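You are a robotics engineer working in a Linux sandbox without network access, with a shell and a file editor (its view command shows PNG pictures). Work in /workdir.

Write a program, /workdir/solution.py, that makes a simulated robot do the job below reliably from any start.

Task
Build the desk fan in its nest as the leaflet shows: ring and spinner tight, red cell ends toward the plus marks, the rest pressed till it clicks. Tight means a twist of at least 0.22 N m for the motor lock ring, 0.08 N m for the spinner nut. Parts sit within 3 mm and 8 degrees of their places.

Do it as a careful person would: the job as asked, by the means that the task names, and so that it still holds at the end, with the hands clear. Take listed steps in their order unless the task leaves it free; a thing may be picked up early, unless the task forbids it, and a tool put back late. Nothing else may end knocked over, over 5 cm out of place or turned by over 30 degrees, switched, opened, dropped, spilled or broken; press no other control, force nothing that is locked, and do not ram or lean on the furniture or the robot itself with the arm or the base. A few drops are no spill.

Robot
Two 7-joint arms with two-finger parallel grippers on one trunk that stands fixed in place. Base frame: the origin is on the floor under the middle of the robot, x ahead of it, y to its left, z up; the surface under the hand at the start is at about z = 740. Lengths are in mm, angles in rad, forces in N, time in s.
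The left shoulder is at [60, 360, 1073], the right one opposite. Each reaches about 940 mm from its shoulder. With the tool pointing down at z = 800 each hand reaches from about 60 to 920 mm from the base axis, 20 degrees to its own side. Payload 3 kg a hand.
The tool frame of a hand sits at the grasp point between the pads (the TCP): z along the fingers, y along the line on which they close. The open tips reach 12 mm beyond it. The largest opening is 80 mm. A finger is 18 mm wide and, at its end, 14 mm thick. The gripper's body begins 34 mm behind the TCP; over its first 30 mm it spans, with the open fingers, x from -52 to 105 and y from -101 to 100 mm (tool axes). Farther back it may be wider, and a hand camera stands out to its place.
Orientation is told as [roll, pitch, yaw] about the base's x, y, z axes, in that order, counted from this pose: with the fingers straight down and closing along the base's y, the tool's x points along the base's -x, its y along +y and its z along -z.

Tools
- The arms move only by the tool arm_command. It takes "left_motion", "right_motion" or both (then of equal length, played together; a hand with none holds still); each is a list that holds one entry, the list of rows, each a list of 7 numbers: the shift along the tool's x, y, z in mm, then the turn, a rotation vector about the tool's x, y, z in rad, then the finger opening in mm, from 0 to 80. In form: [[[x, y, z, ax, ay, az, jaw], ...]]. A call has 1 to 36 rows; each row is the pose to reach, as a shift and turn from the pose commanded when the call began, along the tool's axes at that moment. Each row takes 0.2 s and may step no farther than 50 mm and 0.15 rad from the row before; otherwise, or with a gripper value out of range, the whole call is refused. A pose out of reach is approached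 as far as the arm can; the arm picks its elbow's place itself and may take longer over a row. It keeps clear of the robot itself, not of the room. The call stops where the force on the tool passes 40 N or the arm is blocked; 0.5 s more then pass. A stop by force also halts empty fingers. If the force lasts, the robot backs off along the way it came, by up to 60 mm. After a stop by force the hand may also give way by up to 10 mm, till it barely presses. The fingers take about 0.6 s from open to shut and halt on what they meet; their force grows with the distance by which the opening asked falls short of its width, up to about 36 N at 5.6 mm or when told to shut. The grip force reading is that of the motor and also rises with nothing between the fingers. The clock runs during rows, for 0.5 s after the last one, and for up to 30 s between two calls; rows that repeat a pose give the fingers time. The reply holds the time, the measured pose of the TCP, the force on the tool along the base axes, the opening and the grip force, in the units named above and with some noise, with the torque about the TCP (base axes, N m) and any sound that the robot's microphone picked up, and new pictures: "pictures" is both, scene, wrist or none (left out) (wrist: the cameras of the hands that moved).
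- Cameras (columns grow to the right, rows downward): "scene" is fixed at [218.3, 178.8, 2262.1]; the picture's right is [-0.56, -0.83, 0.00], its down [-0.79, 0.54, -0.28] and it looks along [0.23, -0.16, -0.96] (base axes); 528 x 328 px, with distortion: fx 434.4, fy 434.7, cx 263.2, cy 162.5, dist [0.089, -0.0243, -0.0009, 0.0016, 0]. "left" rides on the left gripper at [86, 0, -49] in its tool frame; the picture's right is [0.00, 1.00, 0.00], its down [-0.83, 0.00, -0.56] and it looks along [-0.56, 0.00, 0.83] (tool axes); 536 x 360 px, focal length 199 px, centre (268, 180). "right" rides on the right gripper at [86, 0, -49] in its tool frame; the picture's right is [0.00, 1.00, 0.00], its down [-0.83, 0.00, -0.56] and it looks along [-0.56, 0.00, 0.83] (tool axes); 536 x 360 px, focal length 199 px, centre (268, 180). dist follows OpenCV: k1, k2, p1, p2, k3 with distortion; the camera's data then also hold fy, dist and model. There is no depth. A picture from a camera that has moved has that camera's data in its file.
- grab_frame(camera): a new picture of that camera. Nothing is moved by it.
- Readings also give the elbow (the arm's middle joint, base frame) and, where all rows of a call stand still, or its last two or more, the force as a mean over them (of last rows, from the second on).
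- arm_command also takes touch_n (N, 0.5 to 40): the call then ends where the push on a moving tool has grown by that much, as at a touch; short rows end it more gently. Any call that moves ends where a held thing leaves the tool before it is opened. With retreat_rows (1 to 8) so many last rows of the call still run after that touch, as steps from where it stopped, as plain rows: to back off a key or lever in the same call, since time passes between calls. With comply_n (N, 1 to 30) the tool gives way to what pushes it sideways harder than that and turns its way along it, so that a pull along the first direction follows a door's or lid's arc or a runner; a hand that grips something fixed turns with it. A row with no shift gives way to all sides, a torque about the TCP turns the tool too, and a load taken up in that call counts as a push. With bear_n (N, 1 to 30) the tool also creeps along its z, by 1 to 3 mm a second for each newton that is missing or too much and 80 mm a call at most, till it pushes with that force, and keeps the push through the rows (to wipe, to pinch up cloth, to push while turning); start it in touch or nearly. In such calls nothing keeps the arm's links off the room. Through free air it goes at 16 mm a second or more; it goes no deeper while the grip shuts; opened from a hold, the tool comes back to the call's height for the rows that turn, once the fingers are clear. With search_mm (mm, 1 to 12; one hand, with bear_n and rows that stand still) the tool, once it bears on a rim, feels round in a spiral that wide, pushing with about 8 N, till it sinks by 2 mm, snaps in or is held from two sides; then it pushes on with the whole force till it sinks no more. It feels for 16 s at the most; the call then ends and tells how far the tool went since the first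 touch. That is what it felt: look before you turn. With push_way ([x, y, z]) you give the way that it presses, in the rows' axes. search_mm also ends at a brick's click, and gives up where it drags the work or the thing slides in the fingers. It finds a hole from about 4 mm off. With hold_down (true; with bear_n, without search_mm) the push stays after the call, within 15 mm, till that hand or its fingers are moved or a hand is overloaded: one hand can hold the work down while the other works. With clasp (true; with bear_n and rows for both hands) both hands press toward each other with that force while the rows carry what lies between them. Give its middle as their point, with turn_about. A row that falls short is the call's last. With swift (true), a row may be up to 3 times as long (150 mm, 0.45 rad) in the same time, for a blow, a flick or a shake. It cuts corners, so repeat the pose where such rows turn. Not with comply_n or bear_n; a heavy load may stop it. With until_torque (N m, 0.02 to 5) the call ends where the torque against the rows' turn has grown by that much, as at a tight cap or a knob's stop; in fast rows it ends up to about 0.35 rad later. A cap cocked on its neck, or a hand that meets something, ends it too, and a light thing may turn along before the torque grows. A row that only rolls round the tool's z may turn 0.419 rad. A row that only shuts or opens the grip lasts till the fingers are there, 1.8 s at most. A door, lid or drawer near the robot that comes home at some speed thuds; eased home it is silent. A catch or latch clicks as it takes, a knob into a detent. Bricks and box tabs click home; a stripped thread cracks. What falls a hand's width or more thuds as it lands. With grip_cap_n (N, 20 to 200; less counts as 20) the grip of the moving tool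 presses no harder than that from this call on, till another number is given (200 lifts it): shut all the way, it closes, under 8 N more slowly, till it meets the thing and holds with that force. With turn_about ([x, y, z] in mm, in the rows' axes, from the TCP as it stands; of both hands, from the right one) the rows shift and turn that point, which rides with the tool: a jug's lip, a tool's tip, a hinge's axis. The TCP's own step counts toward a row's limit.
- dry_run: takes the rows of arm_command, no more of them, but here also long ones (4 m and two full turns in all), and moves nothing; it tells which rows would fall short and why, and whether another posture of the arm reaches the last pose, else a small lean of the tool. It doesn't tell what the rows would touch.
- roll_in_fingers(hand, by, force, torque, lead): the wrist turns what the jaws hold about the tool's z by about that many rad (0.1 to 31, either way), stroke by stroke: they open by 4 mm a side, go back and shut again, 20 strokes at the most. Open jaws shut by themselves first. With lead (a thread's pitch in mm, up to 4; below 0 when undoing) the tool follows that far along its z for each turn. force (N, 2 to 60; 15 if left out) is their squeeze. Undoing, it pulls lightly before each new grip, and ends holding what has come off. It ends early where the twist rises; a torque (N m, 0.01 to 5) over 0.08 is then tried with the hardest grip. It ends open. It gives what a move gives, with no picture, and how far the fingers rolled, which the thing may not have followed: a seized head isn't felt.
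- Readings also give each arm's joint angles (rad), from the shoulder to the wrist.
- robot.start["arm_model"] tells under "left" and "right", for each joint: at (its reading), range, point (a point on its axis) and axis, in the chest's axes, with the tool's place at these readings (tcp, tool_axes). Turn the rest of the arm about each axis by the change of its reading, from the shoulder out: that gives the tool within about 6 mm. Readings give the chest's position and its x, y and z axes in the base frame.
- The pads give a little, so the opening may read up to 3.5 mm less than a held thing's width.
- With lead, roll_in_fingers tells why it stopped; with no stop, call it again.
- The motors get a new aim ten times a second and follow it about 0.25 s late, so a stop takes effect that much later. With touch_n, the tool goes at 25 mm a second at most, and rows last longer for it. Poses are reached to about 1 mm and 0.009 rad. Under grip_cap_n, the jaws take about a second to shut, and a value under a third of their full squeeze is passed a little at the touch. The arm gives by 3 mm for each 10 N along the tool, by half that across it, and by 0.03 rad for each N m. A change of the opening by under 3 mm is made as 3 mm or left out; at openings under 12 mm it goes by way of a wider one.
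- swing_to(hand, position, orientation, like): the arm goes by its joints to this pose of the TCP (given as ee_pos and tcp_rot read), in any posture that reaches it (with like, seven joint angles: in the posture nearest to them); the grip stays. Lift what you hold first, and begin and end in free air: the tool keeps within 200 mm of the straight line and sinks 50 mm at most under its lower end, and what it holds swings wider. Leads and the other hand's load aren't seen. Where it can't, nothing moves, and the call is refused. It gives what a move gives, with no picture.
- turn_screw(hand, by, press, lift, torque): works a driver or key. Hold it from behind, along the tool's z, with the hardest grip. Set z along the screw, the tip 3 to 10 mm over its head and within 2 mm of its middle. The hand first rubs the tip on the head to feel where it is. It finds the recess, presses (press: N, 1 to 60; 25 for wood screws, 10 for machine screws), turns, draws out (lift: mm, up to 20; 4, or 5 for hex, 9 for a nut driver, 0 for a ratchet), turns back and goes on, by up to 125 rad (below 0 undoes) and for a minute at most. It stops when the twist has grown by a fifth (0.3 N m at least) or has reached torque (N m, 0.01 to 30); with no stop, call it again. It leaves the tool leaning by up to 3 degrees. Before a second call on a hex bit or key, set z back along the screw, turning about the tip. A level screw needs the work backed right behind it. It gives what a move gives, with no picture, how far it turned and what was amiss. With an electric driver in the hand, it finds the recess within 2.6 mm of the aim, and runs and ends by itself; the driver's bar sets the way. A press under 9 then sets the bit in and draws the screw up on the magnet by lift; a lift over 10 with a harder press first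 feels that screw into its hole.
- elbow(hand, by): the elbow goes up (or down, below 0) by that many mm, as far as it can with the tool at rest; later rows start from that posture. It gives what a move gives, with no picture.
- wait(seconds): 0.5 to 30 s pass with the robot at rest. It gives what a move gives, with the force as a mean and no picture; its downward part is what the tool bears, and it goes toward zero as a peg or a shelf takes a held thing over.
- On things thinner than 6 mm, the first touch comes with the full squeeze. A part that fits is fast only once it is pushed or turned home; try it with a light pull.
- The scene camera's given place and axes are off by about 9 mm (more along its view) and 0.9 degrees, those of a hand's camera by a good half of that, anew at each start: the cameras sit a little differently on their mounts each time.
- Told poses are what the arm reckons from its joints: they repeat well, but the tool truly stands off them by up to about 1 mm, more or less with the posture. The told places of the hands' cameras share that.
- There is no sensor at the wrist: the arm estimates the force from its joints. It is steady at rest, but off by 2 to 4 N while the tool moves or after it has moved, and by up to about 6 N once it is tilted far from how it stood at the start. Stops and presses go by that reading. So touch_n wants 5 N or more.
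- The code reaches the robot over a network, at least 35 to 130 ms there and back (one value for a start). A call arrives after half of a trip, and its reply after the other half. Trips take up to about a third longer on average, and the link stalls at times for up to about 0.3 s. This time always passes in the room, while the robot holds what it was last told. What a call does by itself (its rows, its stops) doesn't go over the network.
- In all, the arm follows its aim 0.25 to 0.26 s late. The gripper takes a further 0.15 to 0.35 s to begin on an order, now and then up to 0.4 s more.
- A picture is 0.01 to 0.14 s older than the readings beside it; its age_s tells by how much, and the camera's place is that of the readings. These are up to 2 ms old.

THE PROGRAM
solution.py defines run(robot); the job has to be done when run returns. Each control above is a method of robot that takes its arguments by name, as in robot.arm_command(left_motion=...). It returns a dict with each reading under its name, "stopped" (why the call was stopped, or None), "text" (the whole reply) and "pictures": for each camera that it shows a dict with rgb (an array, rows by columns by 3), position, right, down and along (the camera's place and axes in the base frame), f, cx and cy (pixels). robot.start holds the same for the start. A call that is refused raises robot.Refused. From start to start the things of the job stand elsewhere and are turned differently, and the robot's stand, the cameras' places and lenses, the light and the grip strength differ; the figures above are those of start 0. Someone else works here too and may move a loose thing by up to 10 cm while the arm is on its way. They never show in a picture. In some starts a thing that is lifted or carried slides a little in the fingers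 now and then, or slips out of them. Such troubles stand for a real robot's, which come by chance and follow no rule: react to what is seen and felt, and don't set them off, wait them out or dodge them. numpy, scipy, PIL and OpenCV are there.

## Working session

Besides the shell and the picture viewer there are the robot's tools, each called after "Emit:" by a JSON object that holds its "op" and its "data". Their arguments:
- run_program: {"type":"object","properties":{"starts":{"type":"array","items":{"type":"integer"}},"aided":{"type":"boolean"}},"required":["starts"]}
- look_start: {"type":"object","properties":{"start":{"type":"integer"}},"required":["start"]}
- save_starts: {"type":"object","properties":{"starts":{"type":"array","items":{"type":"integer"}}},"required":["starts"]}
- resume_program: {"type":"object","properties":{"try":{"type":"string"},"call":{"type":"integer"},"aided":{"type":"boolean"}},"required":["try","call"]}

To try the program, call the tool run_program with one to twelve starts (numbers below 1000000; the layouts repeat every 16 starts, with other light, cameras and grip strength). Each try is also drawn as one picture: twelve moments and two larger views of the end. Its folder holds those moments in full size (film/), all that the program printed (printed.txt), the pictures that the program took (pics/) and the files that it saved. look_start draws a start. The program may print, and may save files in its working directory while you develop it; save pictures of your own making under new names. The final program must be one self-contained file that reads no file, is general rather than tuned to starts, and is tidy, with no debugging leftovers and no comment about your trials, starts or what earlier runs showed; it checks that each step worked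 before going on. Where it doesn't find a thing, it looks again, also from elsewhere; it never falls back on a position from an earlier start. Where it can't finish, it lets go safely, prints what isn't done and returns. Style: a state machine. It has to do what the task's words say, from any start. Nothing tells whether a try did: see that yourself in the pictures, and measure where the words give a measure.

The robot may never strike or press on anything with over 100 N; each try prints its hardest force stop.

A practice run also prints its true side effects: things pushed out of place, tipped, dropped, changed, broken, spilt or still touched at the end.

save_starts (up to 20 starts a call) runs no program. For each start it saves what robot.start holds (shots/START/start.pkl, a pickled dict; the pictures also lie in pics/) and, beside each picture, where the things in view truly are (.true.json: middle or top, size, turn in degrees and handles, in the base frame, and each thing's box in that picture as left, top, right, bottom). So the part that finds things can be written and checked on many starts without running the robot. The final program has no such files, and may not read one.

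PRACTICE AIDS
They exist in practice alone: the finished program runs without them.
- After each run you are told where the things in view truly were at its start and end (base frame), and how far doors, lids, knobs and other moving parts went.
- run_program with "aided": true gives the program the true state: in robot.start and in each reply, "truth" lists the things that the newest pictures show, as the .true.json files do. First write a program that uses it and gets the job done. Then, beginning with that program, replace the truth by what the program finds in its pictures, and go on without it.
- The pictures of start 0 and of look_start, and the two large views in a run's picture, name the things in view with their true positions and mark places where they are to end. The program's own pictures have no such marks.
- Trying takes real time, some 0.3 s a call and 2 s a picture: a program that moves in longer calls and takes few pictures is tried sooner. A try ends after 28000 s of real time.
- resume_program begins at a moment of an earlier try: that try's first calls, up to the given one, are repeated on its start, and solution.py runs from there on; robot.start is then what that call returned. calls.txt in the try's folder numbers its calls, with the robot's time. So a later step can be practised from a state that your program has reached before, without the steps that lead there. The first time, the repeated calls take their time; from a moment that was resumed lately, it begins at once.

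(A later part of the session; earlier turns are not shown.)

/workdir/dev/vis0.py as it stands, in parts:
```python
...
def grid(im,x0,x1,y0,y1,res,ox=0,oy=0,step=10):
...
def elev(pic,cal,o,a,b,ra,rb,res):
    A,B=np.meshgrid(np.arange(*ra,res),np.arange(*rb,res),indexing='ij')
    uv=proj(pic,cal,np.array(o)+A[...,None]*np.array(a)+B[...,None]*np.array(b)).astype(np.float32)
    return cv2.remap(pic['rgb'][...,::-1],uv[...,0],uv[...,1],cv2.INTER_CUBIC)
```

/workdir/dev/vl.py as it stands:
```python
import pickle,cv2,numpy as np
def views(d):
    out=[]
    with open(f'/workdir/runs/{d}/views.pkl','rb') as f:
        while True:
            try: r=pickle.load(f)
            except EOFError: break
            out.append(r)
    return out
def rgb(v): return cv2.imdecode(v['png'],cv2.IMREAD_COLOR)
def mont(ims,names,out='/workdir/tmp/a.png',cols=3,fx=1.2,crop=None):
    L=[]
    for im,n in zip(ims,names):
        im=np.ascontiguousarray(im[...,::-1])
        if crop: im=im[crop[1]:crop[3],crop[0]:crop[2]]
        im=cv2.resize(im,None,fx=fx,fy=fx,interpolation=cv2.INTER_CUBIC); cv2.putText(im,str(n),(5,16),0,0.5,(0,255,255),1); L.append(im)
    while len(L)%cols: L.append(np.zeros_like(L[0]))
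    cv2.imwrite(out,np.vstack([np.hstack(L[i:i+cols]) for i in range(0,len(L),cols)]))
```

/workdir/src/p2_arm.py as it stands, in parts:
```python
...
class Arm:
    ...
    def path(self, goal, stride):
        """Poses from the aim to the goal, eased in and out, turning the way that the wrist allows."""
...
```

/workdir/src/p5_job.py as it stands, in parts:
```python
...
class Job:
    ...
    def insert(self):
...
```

Emit:
{"op": "run_program", "data": {"starts": [2,4,6,7,9,10,12,13,14,15], "aided": true}}

```text
start 2: the program ran to its end; ended at 398 s after 218 calls; force stops 0; side effects: none; picture: runs/013_start2/film.png
truly, at the start (base frame, mm): fan motor middle [493.0, -249.0, 769.0], turned -58.0 degrees; fan propeller middle [731.0, -146.0, 750.0], turned -19.0 degrees; front guard middle [638.0, 311.0, 763.0], turned -83.0 degrees; speed board middle [759.0, -305.0, 756.0], turned -28.0 degrees; motor lock ring middle [498.0, -128.0, 750.0], turned 37.0 degrees; spinner nut middle [420.0, -102.0, 747.0], turned 152.0 degrees; centre cap middle [418.0, 392.0, 745.0], turned 155.0 degrees; retaining cap middle [748.0, 294.0, 746.0], turned 164.0 degrees; retaining cap middle [619.0, -89.0, 746.0], turned 26.0 degrees; retaining cap middle [518.0, 231.0, 746.0], turned -104.0 degrees; battery cell middle [483.0, -394.0, 749.0], turned -30.0 degrees; battery cell middle [439.0, -299.0, 749.0], turned -82.0 degrees; foot cover middle [632.0, 519.0, 750.0], turned -111.0 degrees; speed knob middle [512.0, 284.0, 748.0], turned -72.0 degrees; desk fan body middle [598.0, 80.0, 773.0], turned -90.0 degrees; desk fan cell holder middle [565.0, -265.0, 745.0], turned -90.0 degrees
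truly, at the end (base frame, mm): fan motor middle [493.0, -249.0, 769.0], turned -58.0 degrees; fan propeller middle [731.0, -160.0, 750.0], turned -19.0 degrees; front guard middle [637.0, 312.0, 763.0], turned -84.0 degrees; speed board middle [752.0, -293.0, 756.0], turned -28.0 degrees; motor lock ring middle [498.0, -127.0, 750.0], turned 37.0 degrees; spinner nut middle [419.0, -99.0, 747.0], turned 153.0 degrees; centre cap middle [407.0, 379.0, 745.0], turned 154.0 degrees; retaining cap middle [455.0, 318.0, 746.0], turned 173.0 degrees; retaining cap middle [619.0, -89.0, 746.0], turned 26.0 degrees; retaining cap middle [518.0, 231.0, 746.0], turned -104.0 degrees; battery cell middle [469.0, -381.0, 749.0], turned -30.0 degrees; battery cell middle [439.0, -299.0, 749.0], turned -82.0 degrees; foot cover middle [641.0, 569.0, 750.0], turned -111.0 degrees; speed knob middle [507.0, 281.0, 748.0], turned -73.0 degrees
 motor 0 0; k ring 0 1; peller 0 15; er nut 0 3;  guard 0 1; ng cap 0 2; re cap 0 17; y cell 2 19;  board 0 14; d knob 0 6;

start 4: the program ran to its end; ended at 347 s after 197 calls; force stops 1, the hardest at 40 N; side effects: none; picture: runs/013_start4/film.png
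truly, at the start (base frame, mm): fan motor middle [465.0, -244.0, 769.0], turned 104.0 degrees; fan propeller middle [655.0, -250.0, 750.0], turned -90.0 degrees; front guard middle [566.0, 212.0, 763.0], turned -82.0 degrees; speed board middle [778.0, -325.0, 756.0], turned 37.0 degrees; motor lock ring middle [592.0, -461.0, 750.0], turned -83.0 degrees; spinner nut middle [378.0, -336.0, 747.0], turned 53.0 degrees; centre cap middle [439.0, 225.0, 745.0], turned -46.0 degrees; retaining cap middle [350.0, 38.0, 746.0], turned 111.0 degrees; retaining cap middle [389.0, -167.0, 746.0], turned -139.0 degrees; retaining cap middle [357.0, 92.0, 746.0], turned 72.0 degrees; retaining cap middle [685.0, 326.0, 746.0], turned 17.0 degrees; battery cell middle [746.0, -164.0, 749.0], turned -97.0 degrees; battery cell middle [426.0, -464.0, 749.0], turned -115.0 degrees; foot cover middle [505.0, 411.0, 750.0], turned 155.0 degrees; speed knob middle [352.0, 149.0, 748.0], turned 42.0 degrees; desk fan cell holder middle [515.0, -365.0, 745.0], turned -90.0 degrees
truly, at the end (base frame, mm): fan motor middle [484.0, -252.0, 769.0], turned 104.0 degrees; fan propeller middle [586.0, -253.0, 750.0], turned -89.0 degrees; front guard middle [583.0, 197.0, 763.0], turned -82.0 degrees; speed board middle [778.0, -325.0, 756.0], turned 37.0 degrees; motor lock ring middle [606.0, -453.0, 750.0], turned -83.0 degrees; spinner nut middle [363.0, -326.0, 747.0], turned 52.0 degrees; centre cap middle [441.0, 291.0, 745.0], turned 48.0 degrees; retaining cap middle [350.0, 38.0, 746.0], turned 111.0 degrees; retaining cap middle [389.0, -167.0, 746.0], turned -139.0 degrees; retaining cap middle [357.0, 92.0, 746.0], turned 72.0 degrees; retaining cap middle [685.0, 326.0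, 746.0], turned 17.0 degrees; battery cell middle [728.0, -147.0, 749.0], turned -98.0 degrees; battery cell middle [426.0, -464.0, 749.0], turned -115.0 degrees; foot cover middle [512.0, 426.0, 750.0], turned 155.0 degrees; speed knob middle [354.0, 152.0, 748.0], turned 40.0 degrees; desk fan cell holder middle [515.0, -365.0, 745.0], turned -90.0 degrees
 motor 0 21; k ring 0 16; er nut 0 18;  guard 0 23; ng cap 0 0; re cap 180 66; y cell 13 25; speed board the right hand was stopped: stopped in row 1 (right hand): the force on the tool passed its limit at 40 N (the readings are from after the stop); the commanded pose is now the measured one;  cover 0 17; d knob 0 4;

start 6: the program ran to its end; ended at 392 s after 218 calls; force stops 0; side effects: none; picture: runs/013_start6/film.png
truly, at the start (base frame, mm): fan motor middle [426.0, -73.0, 769.0], turned 150.0 degrees; fan propeller middle [619.0, -106.0, 750.0], turned -137.0 degrees; front guard middle [544.0, 352.0, 763.0], turned -85.0 degrees; speed board middle [367.0, -146.0, 756.0], turned -132.0 degrees; motor lock ring middle [567.0, -315.0, 750.0], turned 135.0 degrees; spinner nut middle [311.0, -140.0, 747.0], turned -85.0 degrees; centre cap middle [321.0, 345.0, 745.0], turned -113.0 degrees; retaining cap middle [342.0, -7.0, 746.0], turned -40.0 degrees; retaining cap middle [396.0, 391.0, 746.0], turned 142.0 degrees; retaining cap middle [659.0, 303.0, 746.0], turned 166.0 degrees; retaining cap middle [339.0, 297.0, 746.0], turned -56.0 degrees; battery cell middle [485.0, -109.0, 749.0], turned -77.0 degrees; battery cell middle [378.0, -359.0, 749.0], turned 25.0 degrees; foot cover middle [460.0, 527.0, 750.0], turned -169.0 degrees; speed knob middle [417.0,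 290.0, 748.0], turned 58.0 degrees; desk fan cell holder middle [465.0, -215.0, 745.0], turned -90.0 degrees
truly, at the end (base frame, mm): fan motor middle [406.0, -78.0, 769.0], turned 150.0 degrees; fan propeller middle [619.0, -106.0, 750.0], turned -137.0 degrees; front guard middle [561.0, 358.0, 763.0], turned -85.0 degrees; speed board middle [353.0, -160.0, 756.0], turned -132.0 degrees; motor lock ring middle [566.0, -315.0, 750.0], turned 135.0 degrees; spinner nut middle [310.0, -179.0, 753.0], turned 177.0 degrees; centre cap middle [321.0, 344.0, 745.0], turned -113.0 degrees; retaining cap middle [347.0, -8.0, 746.0], turned -37.0 degrees; retaining cap middle [396.0, 391.0, 746.0], turned 142.0 degrees; retaining cap middle [659.0, 303.0, 746.0], turned 166.0 degrees; retaining cap middle [339.0, 297.0, 746.0], turned -56.0 degrees; battery cell middle [485.0, -110.0, 749.0], turned -77.0 degrees; battery cell middle [378.0, -359.0, 749.0], turned 25.0 degrees; foot cover middle [461.0, 527.0, 750.0], turned -169.0 degrees; speed knob middle [417.0, 290.0, 748.0], turned 58.0 degrees
 motor 0 21; k ring 0 1; peller 0 4; er nut 90 39;  guard 0 18; ng cap 0 5; re cap 0 1; y cell 1 1;  board 0 20;  cover 0 1; d knob 0 0;

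start 7: the program ran to its end; ended at 443 s after 236 calls; force stops 0; side effects: none; picture: runs/013_start7/film.png
truly, at the start (base frame, mm): fan motor middle [462.0, 121.0, 769.0], turned 121.0 degrees; fan propeller middle [702.0, -30.0, 750.0], turned -75.0 degrees; front guard middle [785.0, 408.0, 763.0], turned -68.0 degrees; speed board middle [748.0, -153.0, 756.0], turned -75.0 degrees; motor lock ring middle [867.0, -184.0, 750.0], turned -15.0 degrees; spinner nut middle [730.0, -227.0, 747.0], turned -99.0 degrees; centre cap middle [592.0, 432.0, 745.0], turned 73.0 degrees; retaining cap middle [498.0, 375.0, 746.0], turned 96.0 degrees; retaining cap middle [483.0, 204.0, 746.0], turned -133.0 degrees; retaining cap middle [512.0, 519.0, 746.0], turned -153.0 degrees; retaining cap middle [485.0, 475.0, 746.0], turned 79.0 degrees; battery cell middle [829.0, 61.0, 749.0], turned 32.0 degrees; battery cell middle [504.0, -67.0, 749.0], turned 54.0 degrees; foot cover middle [596.0, 593.0, 750.0], turned -71.0 degrees; speed knob middle [734.0, 559.0, 748.0], turned -134.0 degrees; desk fan cell holder middle [615.0, -165.0, 745.0], turned -90.0 degrees
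truly, at the end (base frame, mm): fan motor middle [430.0, 121.0, 754.0], turned 48.0 degrees; fan propeller middle [691.0, -29.0, 750.0], turned -76.0 degrees; front guard middle [755.0, 474.0, 763.0], turned -68.0 degrees; speed board middle [713.0, -130.0, 756.0], turned -64.0 degrees; motor lock ring middle [860.0, -185.0, 750.0], turned -15.0 degrees; spinner nut middle [683.0, -276.0, 747.0], turned -24.0 degrees; centre cap middle [604.0, 431.0, 745.0], turned 105.0 degrees; retaining cap middle [542.0, 376.0, 746.0], turned 98.0 degrees; retaining cap middle [483.0, 204.0, 746.0], turned -133.0 degrees; retaining cap middle [512.0, 519.0, 746.0], turned -153.0 degrees; retaining cap middle [485.0, 475.0, 746.0], turned 79.0 degrees; battery cell middle [829.0, 61.0, 749.0], turned 32.0 degrees; battery cell middle [504.0, -67.0, 749.0], turned 54.0 degrees; foot cover middle [563.0, 692.0, 750.0], turned -71.0 degrees; speed knob middle [734.0, 565.0, 747.0], turned 168.0 degrees
 motor 90 32; k ring 0 7; peller 0 10; er nut 180 68;  guard 6 75; ng cap 0 44; re cap 180 12;  board 0 42;  cover 0 104; d knob 180 6;

start 9: the program ran to its end; ended at 491 s after 260 calls; force stops 0; side effects: none; picture: runs/013_start9/film.png
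truly, at the start (base frame, mm): fan motor middle [425.0, 284.0, 769.0], turned 172.0 degrees; fan propeller middle [609.0, -114.0, 750.0], turned -72.0 degrees; front guard middle [614.0, 356.0, 763.0], turned 180.0 degrees; speed board middle [629.0, -283.0, 756.0], turned 70.0 degrees; motor lock ring middle [452.0, -113.0, 750.0], turned 51.0 degrees; spinner nut middle [301.0, -192.0, 747.0], turned 172.0 degrees; centre cap middle [330.0, 214.0, 745.0], turned 79.0 degrees; retaining cap middle [363.0, 432.0, 746.0], turned -15.0 degrees; retaining cap middle [412.0, -20.0, 746.0], turned -159.0 degrees; retaining cap middle [422.0, 413.0, 746.0], turned -41.0 degrees; retaining cap middle [473.0, 302.0, 746.0], turned 162.0 degrees; battery cell middle [655.0, 13.0, 749.0], turned -101.0 degrees; battery cell middle [383.0, -312.0, 749.0], turned 172.0 degrees; foot cover middle [499.0, 494.0, 750.0], turned 169.0 degrees; speed knob middle [344.0, 328.0, 748.0], turned 35.0 degrees; desk fan leaflet middle [863.0, 17.0, 873.0], turned -91.0 degrees
truly, at the end (base frame, mm): fan motor middle [453.0, 245.0, 754.0], turned -98.0 degrees; fan propeller middle [588.0, -114.0, 750.0], turned -73.0 degrees; front guard middle [692.0, 458.0, 763.0], turned -137.0 degrees; speed board middle [632.0, -276.0, 750.0], turned -110.0 degrees; motor lock ring middle [492.0, -111.0, 750.0], turned 129.0 degrees; spinner nut middle [320.0, -198.0, 747.0], turned 20.0 degrees; centre cap middle [345.0, 214.0, 745.0], turned 101.0 degrees; retaining cap middle [376.0, 436.0, 746.0], turned -135.0 degrees; retaining cap middle [412.0, -20.0, 746.0], turned -159.0 degrees; retaining cap middle [422.0, 413.0, 746.0], turned -41.0 degrees; retaining cap middle [473.0, 302.0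, 746.0], turned 162.0 degrees; battery cell middle [653.0, 16.0, 772.0], turned -169.0 degrees; battery cell middle [383.0, -312.0, 749.0], turned 172.0 degrees; foot cover middle [398.0, 514.0, 750.0], turned 169.0 degrees; speed knob middle [287.0, 327.0, 747.0], turned 144.0 degrees
 motor 90 48; k ring 180 40; peller 0 20; er nut 180 20;  guard 7 124; ng cap 180 14; re cap 180 15; y cell 90 4;  board 121 8;  cover 0 103; d knob 180 57;

start 10: the program ran to its end; ended at 367 s after 205 calls; force stops 1, the hardest at 40 N; side effects: none; picture: runs/013_start10/film.png
truly, at the start (base frame, mm): fan motor middle [418.0, -44.0, 769.0], turned -61.0 degrees; fan propeller middle [767.0, -171.0, 750.0], turned 170.0 degrees; front guard middle [692.0, 234.0, 763.0], turned 96.0 degrees; speed board middle [472.0, -132.0, 756.0], turned -3.0 degrees; motor lock ring middle [415.0, 69.0, 750.0], turned 27.0 degrees; spinner nut middle [566.0, -229.0, 747.0], turned 154.0 degrees; centre cap middle [398.0, 185.0, 745.0], turned -4.0 degrees; retaining cap middle [451.0, 390.0, 746.0], turned -25.0 degrees; retaining cap middle [382.0, 7.0, 746.0], turned -119.0 degrees; retaining cap middle [495.0, -193.0, 746.0], turned -51.0 degrees; retaining cap middle [544.0, 254.0, 746.0], turned 17.0 degrees; battery cell middle [787.0, -350.0, 749.0], turned -60.0 degrees; battery cell middle [420.0, -310.0, 749.0], turned 46.0 degrees; foot cover middle [648.0, 387.0, 750.0], turned 9.0 degrees; speed knob middle [651.0, 495.0, 748.0], turned 52.0 degrees; desk fan cell holder middle [565.0, -315.0, 745.0], turned -90.0 degrees
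truly, at the end (base frame, mm): fan motor middle [418.0, -44.0, 769.0], turned -61.0 degrees; fan propeller middle [767.0, -171.0, 750.0], turned 170.0 degrees; front guard middle [691.0, 235.0, 763.0], turned 96.0 degrees; speed board middle [471.0, -132.0, 756.0], turned -3.0 degrees; motor lock ring middle [415.0, 70.0, 750.0], turned 27.0 degrees; spinner nut middle [560.0, -242.0, 747.0], turned 152.0 degrees; centre cap middle [408.0, 180.0, 745.0], turned -5.0 degrees; retaining cap middle [451.0, 392.0, 746.0], turned -26.0 degrees; retaining cap middle [382.0, 7.0, 746.0], turned -119.0 degrees; retaining cap middle [495.0, -193.0, 746.0], turned -51.0 degrees; retaining cap middle [544.0, 254.0, 746.0], turned 17.0 degrees; battery cell middle [787.0, -350.0, 749.0], turned -60.0 degrees; battery cell middle [420.0, -310.0, 749.0], turned 46.0 degrees; foot cover middle [647.0, 387.0, 750.0], turned 9.0 degrees; speed knob middle [672.0, 493.0, 748.0], turned 54.0 degrees; desk fan cell holder middle [565.0, -315.0, 745.0], turned -90.0 degrees
 motor 0 0; k ring 0 1; peller 0 4; er nut 0 14;  guard 0 1; ng cap 0 2; re cap 0 11; battery cell the right hand was stopped: stopped in row 6 (right hand): the force on the tool passed its limit at 40 N (the readings are from after the stop); the commanded pose is now the measured one;  board 0 1;  cover 0 1; d knob 0 21;

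start 12: the program ran to its end; ended at 362 s after 216 calls; force stops 0; side effects: none; picture: runs/013_start12/film.png
truly, at the start (base frame, mm): fan motor middle [373.0, 239.0, 769.0], turned 147.0 degrees; fan propeller middle [643.0, -38.0, 750.0], turned -77.0 degrees; front guard middle [646.0, 389.0, 763.0], turned 7.0 degrees; speed board middle [375.0, -157.0, 756.0], turned 81.0 degrees; motor lock ring middle [474.0, -290.0, 750.0], turned 48.0 degrees; spinner nut middle [411.0, 25.0, 747.0], turned 1.0 degrees; centre cap middle [467.0, 424.0, 745.0], turned -80.0 degrees; retaining cap middle [468.0, 615.0, 746.0], turned -166.0 degrees; retaining cap middle [361.0, 123.0, 746.0], turned 68.0 degrees; retaining cap middle [360.0, 8.0, 746.0], turned 40.0 degrees; retaining cap middle [453.0, 562.0, 746.0], turned -43.0 degrees; battery cell middle [475.0, -4.0, 749.0], turned -49.0 degrees; battery cell middle [449.0, -82.0, 749.0], turned 150.0 degrees; foot cover middle [632.0, 552.0, 750.0], turned 160.0 degrees; speed knob middle [458.0, 349.0, 748.0], turned 134.0 degrees; desk fan cell holder middle [515.0, -165.0, 745.0], turned -90.0 degrees
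truly, at the end (base frame, mm): fan motor middle [373.0, 251.0, 769.0], turned 147.0 degrees; fan propeller middle [644.0, -28.0, 750.0], turned -77.0 degrees; front guard middle [646.0, 388.0, 763.0], turned 7.0 degrees; speed board middle [367.0, -172.0, 756.0], turned 81.0 degrees; motor lock ring middle [482.0, -276.0, 750.0], turned 48.0 degrees; spinner nut middle [428.0, 8.0, 747.0], turned 0.0 degrees; centre cap middle [448.0, 410.0, 745.0], turned -84.0 degrees; retaining cap middle [467.0, 635.0, 746.0], turned -166.0 degrees; retaining cap middle [361.0, 123.0, 746.0], turned 68.0 degrees; retaining cap middle [360.0, 8.0, 746.0], turned 40.0 degrees; retaining cap middle [453.0, 562.0, 746.0], turned -43.0 degrees; battery cell middle [476.0, -4.0, 749.0], turned -49.0 degrees; battery cell middle [449.0, -82.0, 749.0], turned 150.0 degrees; foot cover middle [644.0, 541.0, 750.0], turned 160.0 degrees; speed knob middle [458.0, 349.0, 748.0], turned 134.0 degrees
 motor 0 12; k ring 0 16; peller 0 7; er nut 0 24;  guard 0 1; ng cap 0 20; re cap 0 24; y cell 0 1;  board 0 17;  cover 0 16; d knob 0 0;

start 13: the program ran to its end; ended at 371 s after 237 calls; force stops 0; side effects: none; picture: runs/013_start13/film.png
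truly, at the start (base frame, mm): fan motor middle [527.0, 28.0, 769.0], turned 44.0 degrees; fan propeller middle [755.0, -139.0, 750.0], turned -79.0 degrees; front guard middle [807.0, 325.0, 763.0], turned -3.0 degrees; speed board middle [864.0, -186.0, 756.0], turned -102.0 degrees; motor lock ring middle [768.0, -360.0, 750.0], turned -18.0 degrees; spinner nut middle [587.0, -174.0, 747.0], turned -104.0 degrees; centre cap middle [562.0, 358.0, 745.0], turned -10.0 degrees; retaining cap middle [655.0, -108.0, 746.0], turned 60.0 degrees; retaining cap middle [677.0, 288.0, 746.0], turned 110.0 degrees; retaining cap middle [620.0, -76.0, 746.0], turned 178.0 degrees; retaining cap middle [583.0, 228.0, 746.0], turned 175.0 degrees; battery cell middle [556.0, -345.0, 749.0], turned -97.0 degrees; battery cell middle [816.0, -272.0, 749.0], turned 93.0 degrees; foot cover middle [792.0, 501.0, 750.0], turned -150.0 degrees; speed knob middle [521.0, 156.0, 748.0], turned -105.0 degrees; desk fan body middle [698.0, 80.0, 773.0], turned -90.0 degrees
truly, at the end (base frame, mm): fan motor middle [504.0, 49.0, 757.0], turned 38.0 degrees; fan propeller middle [743.0, -138.0, 750.0], turned -79.0 degrees; front guard middle [788.0, 326.0, 763.0], turned -3.0 degrees; speed board middle [860.0, -183.0, 756.0], turned -94.0 degrees; motor lock ring middle [751.0, -360.0, 750.0], turned -18.0 degrees; spinner nut middle [560.0, -173.0, 747.0], turned -104.0 degrees; centre cap middle [562.0, 358.0, 745.0], turned -10.0 degrees; retaining cap middle [655.0, -108.0, 746.0], turned 60.0 degrees; retaining cap middle [677.0, 288.0, 746.0], turned 110.0 degrees; retaining cap middle [620.0, -76.0, 746.0], turned 178.0 degrees; retaining cap middle [583.0, 228.0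, 746.0], turned 175.0 degrees; battery cell middle [556.0, -346.0, 772.0], turned -112.0 degrees; battery cell middle [816.0, -272.0, 749.0], turned 93.0 degrees; foot cover middle [792.0, 501.0, 750.0], turned -150.0 degrees; speed knob middle [521.0, 156.0, 748.0], turned -105.0 degrees; desk fan body middle [698.0, 80.0, 773.0], turned -90.0 degrees
 motor 90 31; k ring 0 17; peller 0 11; er nut 0 27;  guard 0 19; retaining cap the left hand does not get where it should; centre cap the left hand does not get where it should; y cell 90 1;  board 0 5; foot cover the left hand does not get where it should; speed knob the left hand does not get where it should;

start 14: the program ran to its end; ended at 376 s after 216 calls; force stops 0; side effects: none; picture: runs/013_start14/film.png
truly, at the start (base frame, mm): fan motor middle [724.0, -381.0, 769.0], turned 32.0 degrees; fan propeller middle [847.0, -213.0, 750.0], turned 84.0 degrees; front guard middle [731.0, 274.0, 763.0], turned -179.0 degrees; speed board middle [521.0, -292.0, 756.0], turned -118.0 degrees; motor lock ring middle [453.0, -64.0, 750.0], turned 118.0 degrees; spinner nut middle [595.0, -123.0, 747.0], turned 159.0 degrees; centre cap middle [553.0, 203.0, 745.0], turned 62.0 degrees; retaining cap middle [836.0, 5.0, 746.0], turned -174.0 degrees; retaining cap middle [547.0, 263.0, 746.0], turned 37.0 degrees; retaining cap middle [490.0, 2.0, 746.0], turned -17.0 degrees; retaining cap middle [459.0, 111.0, 746.0], turned 40.0 degrees; battery cell middle [511.0, -149.0, 749.0], turned -44.0 degrees; battery cell middle [801.0, -341.0, 749.0], turned -62.0 degrees; foot cover middle [596.0, 451.0, 750.0], turned -40.0 degrees; speed knob middle [492.0, 234.0, 748.0], turned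 -118.0 degrees; desk fan cell holder middle [615.0, -315.0, 745.0], turned -90.0 degrees
truly, at the end (base frame, mm): fan motor middle [743.0, -410.0, 769.0], turned 32.0 degrees; fan propeller middle [846.0, -213.0, 750.0], turned 84.0 degrees; front guard middle [730.0, 268.0, 763.0], turned -179.0 degrees; speed board middle [521.0, -293.0, 756.0], turned -118.0 degrees; motor lock ring middle [452.0, -65.0, 750.0], turned 118.0 degrees; spinner nut middle [566.0, -118.0, 747.0], turned 162.0 degrees; centre cap middle [553.0, 203.0, 745.0], turned 62.0 degrees; retaining cap middle [843.0, -20.0, 746.0], turned -153.0 degrees; retaining cap middle [547.0, 263.0, 746.0], turned 37.0 degrees; retaining cap middle [490.0, 2.0, 746.0], turned -17.0 degrees; retaining cap middle [459.0, 111.0, 746.0], turned 40.0 degrees; battery cell middle [511.0, -149.0, 749.0], turned -44.0 degrees; battery cell middle [801.0, -341.0, 749.0], turned -62.0 degrees; foot cover middle [587.0, 457.0, 750.0], turned -40.0 degrees; speed knob middle [489.0, 187.0, 747.0], turned 109.0 degrees; desk fan cell holder middle [615.0, -315.0, 745.0], turned -90.0 degrees
 motor 0 35; k ring 0 1; peller 0 4; er nut 0 29;  guard 0 6; ng cap 180 26; re cap 0 0; y cell 1 0;  board 0 1;  cover 0 11; d knob 180 47;

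start 15: the program ran to its end; ended at 474 s after 258 calls; force stops 0; side effects: none; picture: runs/013_start15/film.png
truly, at the start (base frame, mm): fan motor middle [487.0, 119.0, 769.0], turned -81.0 degrees; fan propeller middle [576.0, -185.0, 750.0], turned 70.0 degrees; front guard middle [695.0, 255.0, 763.0], turned -87.0 degrees; speed board middle [846.0, -180.0, 756.0], turned 118.0 degrees; motor lock ring middle [781.0, -292.0, 750.0], turned 0.0 degrees; spinner nut middle [480.0, -396.0, 747.0], turned 20.0 degrees; centre cap middle [560.0, 309.0, 745.0], turned -58.0 degrees; retaining cap middle [831.0, 194.0, 746.0], turned -146.0 degrees; retaining cap middle [483.0, -39.0, 746.0], turned -172.0 degrees; retaining cap middle [499.0, 255.0, 746.0], turned -167.0 degrees; retaining cap middle [461.0, 235.0, 746.0], turned -61.0 degrees; battery cell middle [490.0, -308.0, 749.0], turned 157.0 degrees; battery cell middle [545.0, -403.0, 749.0], turned -123.0 degrees; foot cover middle [707.0, 454.0, 750.0], turned -24.0 degrees; speed knob middle [574.0, 181.0, 748.0], turned 80.0 degrees; desk fan body middle [648.0, 30.0, 773.0], turned -90.0 degrees
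truly, at the end (base frame, mm): fan motor middle [516.0, 151.0, 754.0], turned 23.0 degrees; fan propeller middle [564.0, -184.0, 750.0], turned 69.0 degrees; front guard middle [698.0, 183.0, 763.0], turned 80.0 degrees; speed board middle [840.0, -180.0, 756.0], turned 120.0 degrees; motor lock ring middle [764.0, -292.0, 750.0], turned 0.0 degrees; spinner nut middle [499.0, -395.0, 747.0], turned 160.0 degrees; centre cap middle [576.0, 309.0, 745.0], turned -123.0 degrees; retaining cap middle [792.0, 210.0, 746.0], turned -90.0 degrees; retaining cap middle [483.0, -39.0, 746.0], turned -172.0 degrees; retaining cap middle [499.0, 255.0, 746.0], turned -167.0 degrees; retaining cap middle [461.0, 235.0, 746.0], turned -61.0 degrees; battery cell middle [491.0, -309.0, 772.0], turned 95.0 degrees; battery cell middle [545.0, -403.0, 749.0], turned -123.0 degrees; foot cover middle [659.0, 475.0, 750.0], turned -24.0 degrees; speed knob middle [564.0, 164.0, 747.0], turned -140.0 degrees; desk fan cell holder middle [615.0, -315.0, 745.0], turned -90.0 degrees
 motor 90 43; k ring 0 17; peller 0 12; er nut 180 19;  guard 168 73; ng cap 180 42; re cap 180 16; y cell 90 1;  board 0 6;  cover 0 52; d knob 180 20;
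```

```bash
cd /workdir; grep -B7 -A2 'passed its limit' runs/013_start4/trace.txt | cut -c1-230; echo; grep -B5 -A2 'passed its limit' runs/013_start10/trace.txt | cut -c1-230; echo; grep -E 'front_guard|retaining_cap' runs/013_start13/trace.txt | cut -c1-260 | sed -n 8,26p;  python3 -c "
import sys; sys.path.insert(0,'dev')
from vl import *
V=[v for v in views('013_start2') if v['tag'].startswith('hand')]
mont([rgb(v) for v in V],range(4),'tmp/a.png',cols=2,fx=1.8)
"
```

```text
146 dropped:battery_cell r t=255.7 n=2 {'pictures': 'wrist'} p=[703.2, -117.9, 899.1] r=[0.0, -0.002, -0.122] F=[-2.8, -1.2, 0.2] Tz=-0.07 w=80.0 q3=0.021 
147 dropped:battery_cell r t=257.6 n=6 {'pictures': 'wrist'} p=[767.5, -151.9, 814.5] r=[0.0, 0.0, -0.122] F=[-3.9, -0.1, 1.8] Tz=-0.13 w=80.0 q3=0.01 
148 dropped:battery_cell r t=258.6 n=2 {'pictures': 'wrist'} p=[728.0, -147.3, 804.9] r=[0.0, -0.002, -0.122] F=[-1.6, -0.2, 0.5] Tz=0.06 w=80.0 q3=0.01 
149 approach:speed_board r t=259.8 n=2  p=[728.4, -147.1, 889.8] r=[0.0, -0.002, -0.122] F=[-0.1, 1.2, 0.3] Tz=0.02 w=80.0 q3=0.012 
150 approach:speed_board r t=262.0 n=8  p=[826.2, -288.8, 889.8] r=[0.003, 0.002, 0.644] F=[-2.5, 0.7, 1.9] Tz=-0.08 w=80.0 q3=0.115 
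151 approach:speed_board r t=263.1 n=3 {'pictures': 'wrist'} p=[826.2, -288.6, 814.0] r=[0.0, 0.0, 0.651] F=[-2.4, -0.7, 1.5] Tz=-0.01 w=80.0 q3=0.108 
152 approach:speed_board r t=264.4 n=3 {'pictures': 'wrist'} p=[778.1, -324.0, 804.3] r=[-0.007, 0.0, 0.648] F=[-4.3, 1.9, 2.2] Tz=0.14 w=80.0 q3=0.103 
153 pick:speed_board r t=265.4 n=1  p=[778.7, -323.8, 801.1] r=[-0.021, -0.003, 0.651] F=[-3.5, 1.1, 0.5] Tz=-0.05 w=67.4 q3=0.096 stopped in row 1 (right hand): the force on the tool passed its limit at 40 N (the readings are fro
154 pick:speed_board r t=266.6 n=3  p=[778.9, -323.8, 801.3] r=[-0.021, -0.005, 0.651] F=[-2.9, -0.3, 0.4] Tz=-0.04 w=80.0 q3=0.098 
155 pick:speed_board r t=267.6 n=2  p=[779.3, -324.9, 889.4] r=[-0.019, 0.0, 0.649] F=[-1.8, -0.5, -0.4] Tz=0.04 w=80.0 q3=0.11 

144 dropped:centre_cap l t=258.7 n=3 {'pictures': 'wrist'} p=[467.5, 179.8, 815.0] r=[0.0, 0.002, -0.003] F=[-1.1, -2.1, -0.1] Tz=-0.07 w=79.9 q3=-0.639 
145 dropped:centre_cap l t=259.9 n=3 {'pictures': 'wrist'} p=[408.4, 180.2, 804.9] r=[-0.002, -0.003, -0.002] F=[-0.3, -1.1, 1.7] Tz=0.07 w=79.9 q3=-0.606 
146 dropped:battery_cell l t=261.7 n=5  p=[407.8, 180.3, 929.9] r=[0.0, -0.003, -0.002] F=[-0.5, -1.6, 0.0] Tz=-0.14 w=79.9 q3=-0.808 
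147 dropped:battery_cell l t=264.5 n=11  p=[398.9, 559.5, 1050.1] r=[0.0, -0.002, 0.003] F=[0.1, -2.0, 0.3] Tz=0.04 w=79.9 q3=-0.997 
148 approach:battery_cell r t=267.7 n=13  p=[807.5, -384.9, 890.0] r=[0.0, 0.0, -1.047] F=[0.1, 0.0, -1.2] Tz=-0.13 w=79.7 q3=-0.169 
149 approach:battery_cell r t=269.3 n=6 {'pictures': 'wrist'} p=[807.5, -384.6, 816.2] r=[0.002, 0.0, -1.045] F=[0.1, -0.2, -1.7] Tz=0.07 w=79.7 q3=-0.155 stopped in row 6 (right hand): the force on the tool passed its limit at 40
150 approach:battery_cell r t=270.5 n=3  p=[807.6, -384.6, 816.6] r=[0.002, 0.0, -1.045] F=[0.0, -0.2, -1.5] Tz=0.07 w=79.7 q3=-0.155 
151 approach:battery_cell r t=271.6 n=2  p=[807.6, -384.5, 890.1] r=[0.002, -0.002, -1.045] F=[0.2, -0.4, -1.5] Tz=-0.1 w=79.7 q3=-0.168 

125 pick:front_guard l t=222.9 n=3 {'pictures': 'wrist'} p=[807.0, 325.1, 784.7] r=[-0.003, 0.0, -0.056] F=[-0.4, -0.5, 2.8] Tz=0.0 w=40.9 q3=0.047 
126 drop:front_guard l t=224.8 n=7  p=[806.9, 324.9, 884.4] r=[-0.003, 0.0, -0.056] F=[-1.7, 0.0, 1.2] Tz=-0.11 w=40.9 q3=0.051 H=99.7 
127 drop:front_guard l t=226.4 n=12  p=[806.3, 325.0, 884.5] r=[0.004, 0.274, -0.052] F=[0.6, 0.7, 1.6] Tz=-0.07 w=40.9 q3=0.037 H=101.5 left hand out of reach, approached as far as the arm can: row 4 (row 4: the arm is stretched; short by 0.0 mm and 0.14 rad)
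128 drop:front_guard l t=227.4 n=1  p=[806.3, 324.6, 859.1] r=[0.004, 0.274, -0.052] F=[-2.2, 0.2, 1.4] Tz=-0.03 w=40.9 q3=0.038 H=76.1 
129 drop:front_guard l t=228.9 n=3  p=[806.4, 324.7, 859.3] r=[0.004, 0.272, -0.052] F=[-2.4, 0.1, 2.0] Tz=-0.04 w=53.8 q3=0.038 
130 drop:front_guard l t=230.5 n=5  p=[804.9, 324.9, 919.4] r=[0.003, 0.269, -0.052] F=[-1.4, -0.6, -1.0] Tz=-0.02 w=53.8 q3=0.049 
131 drop:front_guard l t=231.5 n=2  p=[807.6, 325.2, 919.9] r=[0.0, 0.204, -0.054] F=[-0.5, -0.6, 0.9] Tz=0.0 w=53.8 q3=0.286 left hand out of reach, approached as far as the arm can: row 1 (row 1: joint 4 at its end (1 is at the shoulder); short by 1.0 mm and
132 dropped:front_guard l t=232.7 n=3 {'pictures': 'wrist'} p=[818.6, 324.9, 912.3] r=[0.003, 0.159, -0.056] F=[-1.7, 0.3, -0.5] Tz=-0.07 w=79.7 q3=0.353 left hand out of reach, approached as far as the arm can: row 1 (row 1: joint 4 at its end (1 is at the sh
133 dropped:front_guard l t=233.6 n=3 {'pictures': 'wrist'} p=[831.0, 323.1, 890.1] r=[-0.005, 0.117, -0.057] F=[-2.1, -0.2, 0.4] Tz=-0.09 w=79.7 q3=0.52 left hand out of reach, approached as far as the arm can: row 1 (row 1: joint 4 at its end (1 is at the sh
134 dropped:front_guard l t=234.4 n=3 {'pictures': 'wrist'} p=[830.7, 323.8, 888.7] r=[-0.005, 0.115, -0.056] F=[-2.0, -0.5, 1.6] Tz=-0.08 w=79.7 q3=0.52 left hand out of reach, approached as far as the arm can: row 1 (row 1: joint 4 at its end (1 is at the sh
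135 approach:retaining_cap l t=236.3 n=1  p=[830.8, 323.5, 889.8] r=[-0.005, 0.115, -0.056] F=[-3.1, -0.6, 1.2] Tz=-0.1 w=79.7 q3=0.52 
136 approach:retaining_cap l t=237.1 n=13  p=[830.2, 316.8, 889.3] r=[-0.005, 0.115, -0.056] F=[-1.5, 1.4, 2.2] Tz=-0.04 w=79.7 q3=0.679 left hand out of reach, approached as far as the arm can: row 1 (row 1: joint 4 at its end (1 is at the shoulder); short by
137 approach:retaining_cap l t=237.8 n=14 {'pictures': 'wrist'} p=[829.6, 310.1, 887.9] r=[-0.005, 0.115, -0.056] F=[-0.7, -0.1, 1.0] Tz=-0.07 w=79.7 q3=0.752 left hand out of reach, approached as far as the arm can: row 1 (row 1: joint 4 at its end (1 is at t
138 approach:retaining_cap l t=238.6 n=1  p=[829.4, 310.1, 890.3] r=[-0.005, 0.115, -0.056] F=[1.0, 0.8, 1.9] Tz=-0.14 w=79.7 q3=0.75 
139 approach:retaining_cap l t=239.3 n=13  p=[828.4, 303.1, 890.2] r=[-0.005, 0.117, -0.056] F=[-1.1, 0.5, 0.4] Tz=-0.09 w=79.7 q3=0.873 left hand out of reach, approached as far as the arm can: row 1 (row 1: joint 4 at its end (1 is at the shoulder); short by
140 approach:retaining_cap l t=240.3 n=14 {'pictures': 'wrist'} p=[827.1, 297.0, 888.5] r=[-0.003, 0.117, -0.047] F=[-0.9, 1.4, 2.5] Tz=-0.16 w=79.7 q3=0.988 left hand out of reach, approached as far as the arm can: row 1 (row 1: joint 4 at its end (1 is at th
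141 pick:retaining_cap l t=241.8 n=25  p=[826.6, 290.4, 887.3] r=[0.0, 0.123, -0.047] F=[-0.4, 0.6, 1.3] Tz=-0.07 w=32.2 q3=1.086 left hand out of reach, approached as far as the arm can: row 2 (row 2: joint 4 at its end (1 is at the shoulder); short by 14.0 m
142 pick:retaining_cap l t=243.1 n=35 {'touch_n': 12} p=[824.9, 281.4, 884.2] r=[0.0, 0.123, -0.047] F=[-0.2, 1.6, 1.2] Tz=-0.05 w=32.2 q3=1.267 left hand out of reach, approached as far as the arm can: row 4 (row 4: joint 4 at its end (1 is at the shoulder); 
143 pick:retaining_cap l t=244.5 n=35 {'touch_n': 12} p=[823.3, 271.8, 881.4] r=[0.0, 0.123, -0.047] F=[-1.2, 0.6, 1.3] Tz=-0.04 w=32.2 q3=1.389 left hand out of reach, approached as far as the arm can: row 4 (row 4: joint 4 at its end (1 is at the shoulder); 
```

View /workdir/tmp/a.png

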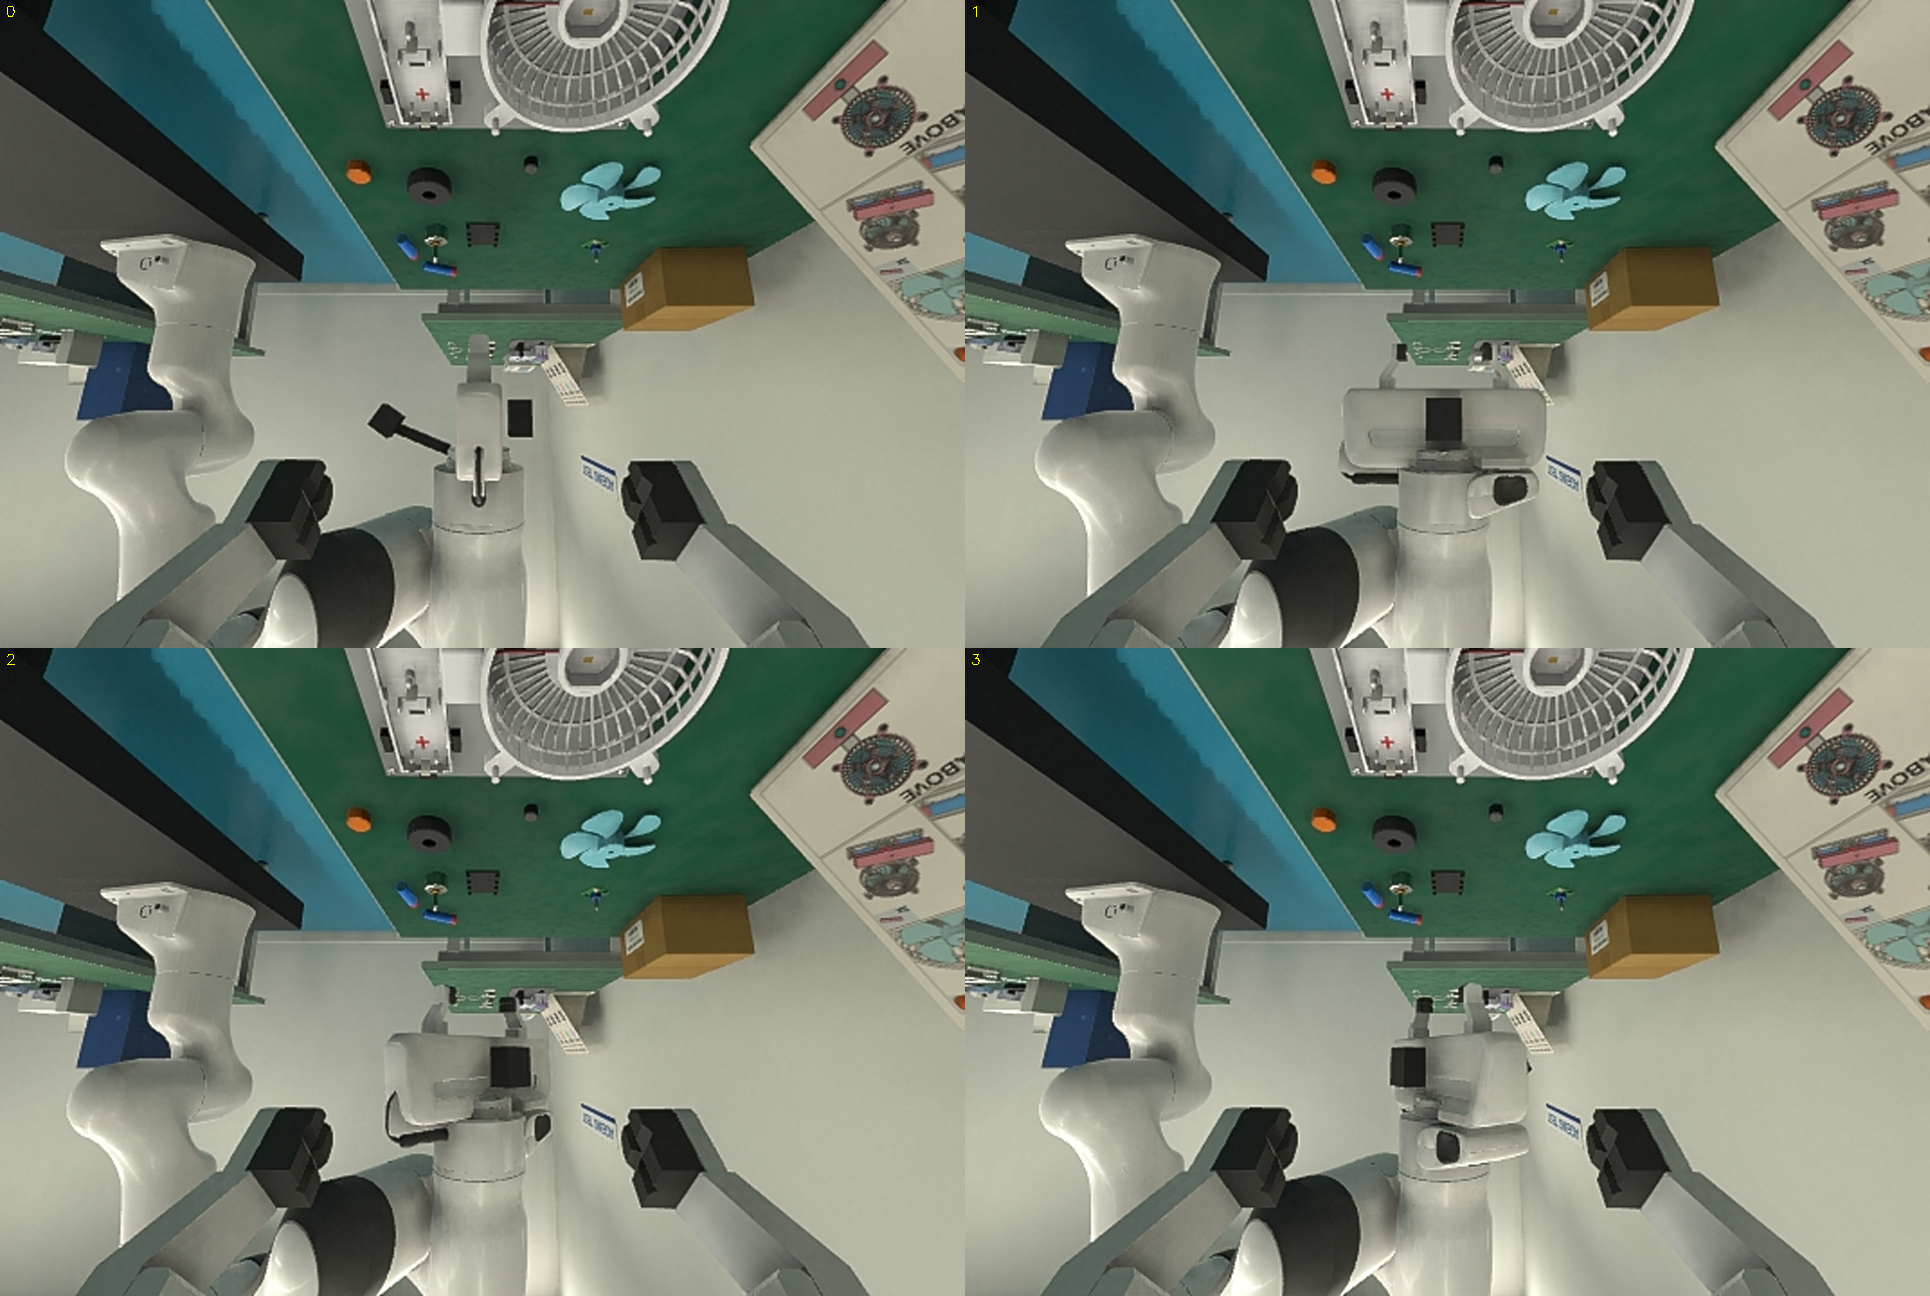

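```bash
cd /workdir && cat > tmp/hand.py <<'E'
import sys; sys.path.insert(0,'dev')
from vl import *; from vis0 import *
V=[v for v in views('013_start2') if v['tag'].startswith('hand')]
out=[]
for k,ax in((0,0),(1,1)):
    v=V[k]; pic=dict(v['pic'],rgb=rgb(v)); R=Rot.from_euler('xyz',v['right_tcp_rot']).as_matrix()@np.diag([-1,1,-1.])
    im=elev(pic,np.zeros(6),v['right_ee_pos'],R[:,2],R[:,ax],(-230,30),(-130,130),0.35)
    out.append(grid(im,-230,30,-130,130,0.35,step=20))
cv2.imwrite('tmp/a.png',np.hstack(out))
cv2.imwrite('tmp/b.png',np.vstack([cv2.imread('runs/013_start%d/map.png'%s) for s in (4,10)]))
for d in ('013_start9','013_start4','013_start10','013_start2'):
  T={}
  for v in views(d)[:22]:
    for t in v['truth']: T[t['name']]=t
  print([T[k] for k in T if not any(w in k for w in('cap','cell','knob','cover','nut','ring','board','guard','prop','motor')) or 'holder' in k])
E
python3 tmp/hand.py
```

```text
[{'name': 'desk fan body', 'centre': [498.0, 130.0, 773.0], 'size': [200.0, 222.0, 53.0], 'yaw': -90.0, 'tilt': 0, 'foot_top_z': [746.0, 799.0]}, {'name': 'desk fan leaflet', 'centre': [863.0, 17.0, 873.0], 'size': [420.0, 193.0, 265.0], 'yaw': -91.0, 'tilt': 0, 'foot_top_z': [740.0, 1005.0]}, {'name': 'desk fan cell holder', 'centre': [465.0, -215.0, 745.0], 'size': [72.0, 52.0, 10.0], 'yaw': -90.0, 'tilt': 0, 'foot_top_z': [740.0, 750.0]}]
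[{'name': 'desk fan cell holder', 'centre': [515.0, -365.0, 745.0], 'size': [72.0, 52.0, 10.0], 'yaw': -90.0, 'tilt': 0, 'foot_top_z': [740.0, 750.0]}, {'name': 'desk fan leaflet', 'centre': [902.0, 1.0, 873.0], 'size': [420.0, 193.0, 265.0], 'yaw': -85.0, 'tilt': 0, 'foot_top_z': [740.0, 1005.0]}, {'name': 'desk fan body', 'centre': [548.0, -20.0, 773.0], 'size': [200.0, 222.0, 53.0], 'yaw': -90.0, 'tilt': 0, 'foot_top_z': [746.0, 799.0]}]
[{'name': 'desk fan cell holder', 'centre': [565.0, -315.0, 745.0], 'size': [72.0, 52.0, 10.0], 'yaw': -90.0, 'tilt': 0, 'foot_top_z': [740.0, 750.0]}, {'name': 'desk fan body', 'centre': [598.0, 30.0, 773.0], 'size': [200.0, 222.0, 53.0], 'yaw': -90.0, 'tilt': 0, 'foot_top_z': [746.0, 799.0]}]
[{'name': 'desk fan leaflet', 'centre': [932.0, 154.0, 873.0], 'size': [420.0, 193.0, 265.0], 'yaw': -87.0, 'tilt': 0, 'foot_top_z': [740.0, 1005.0]}, {'name': 'desk fan body', 'centre': [598.0, 80.0, 773.0], 'size': [200.0, 222.0, 53.0], 'yaw': -90.0, 'tilt': 0, 'foot_top_z': [746.0, 799.0]}, {'name': 'desk fan cell holder', 'centre': [565.0, -265.0, 745.0], 'size': [72.0, 52.0, 10.0], 'yaw': -90.0, 'tilt': 0, 'foot_top_z': [740.0, 750.0]}]
```

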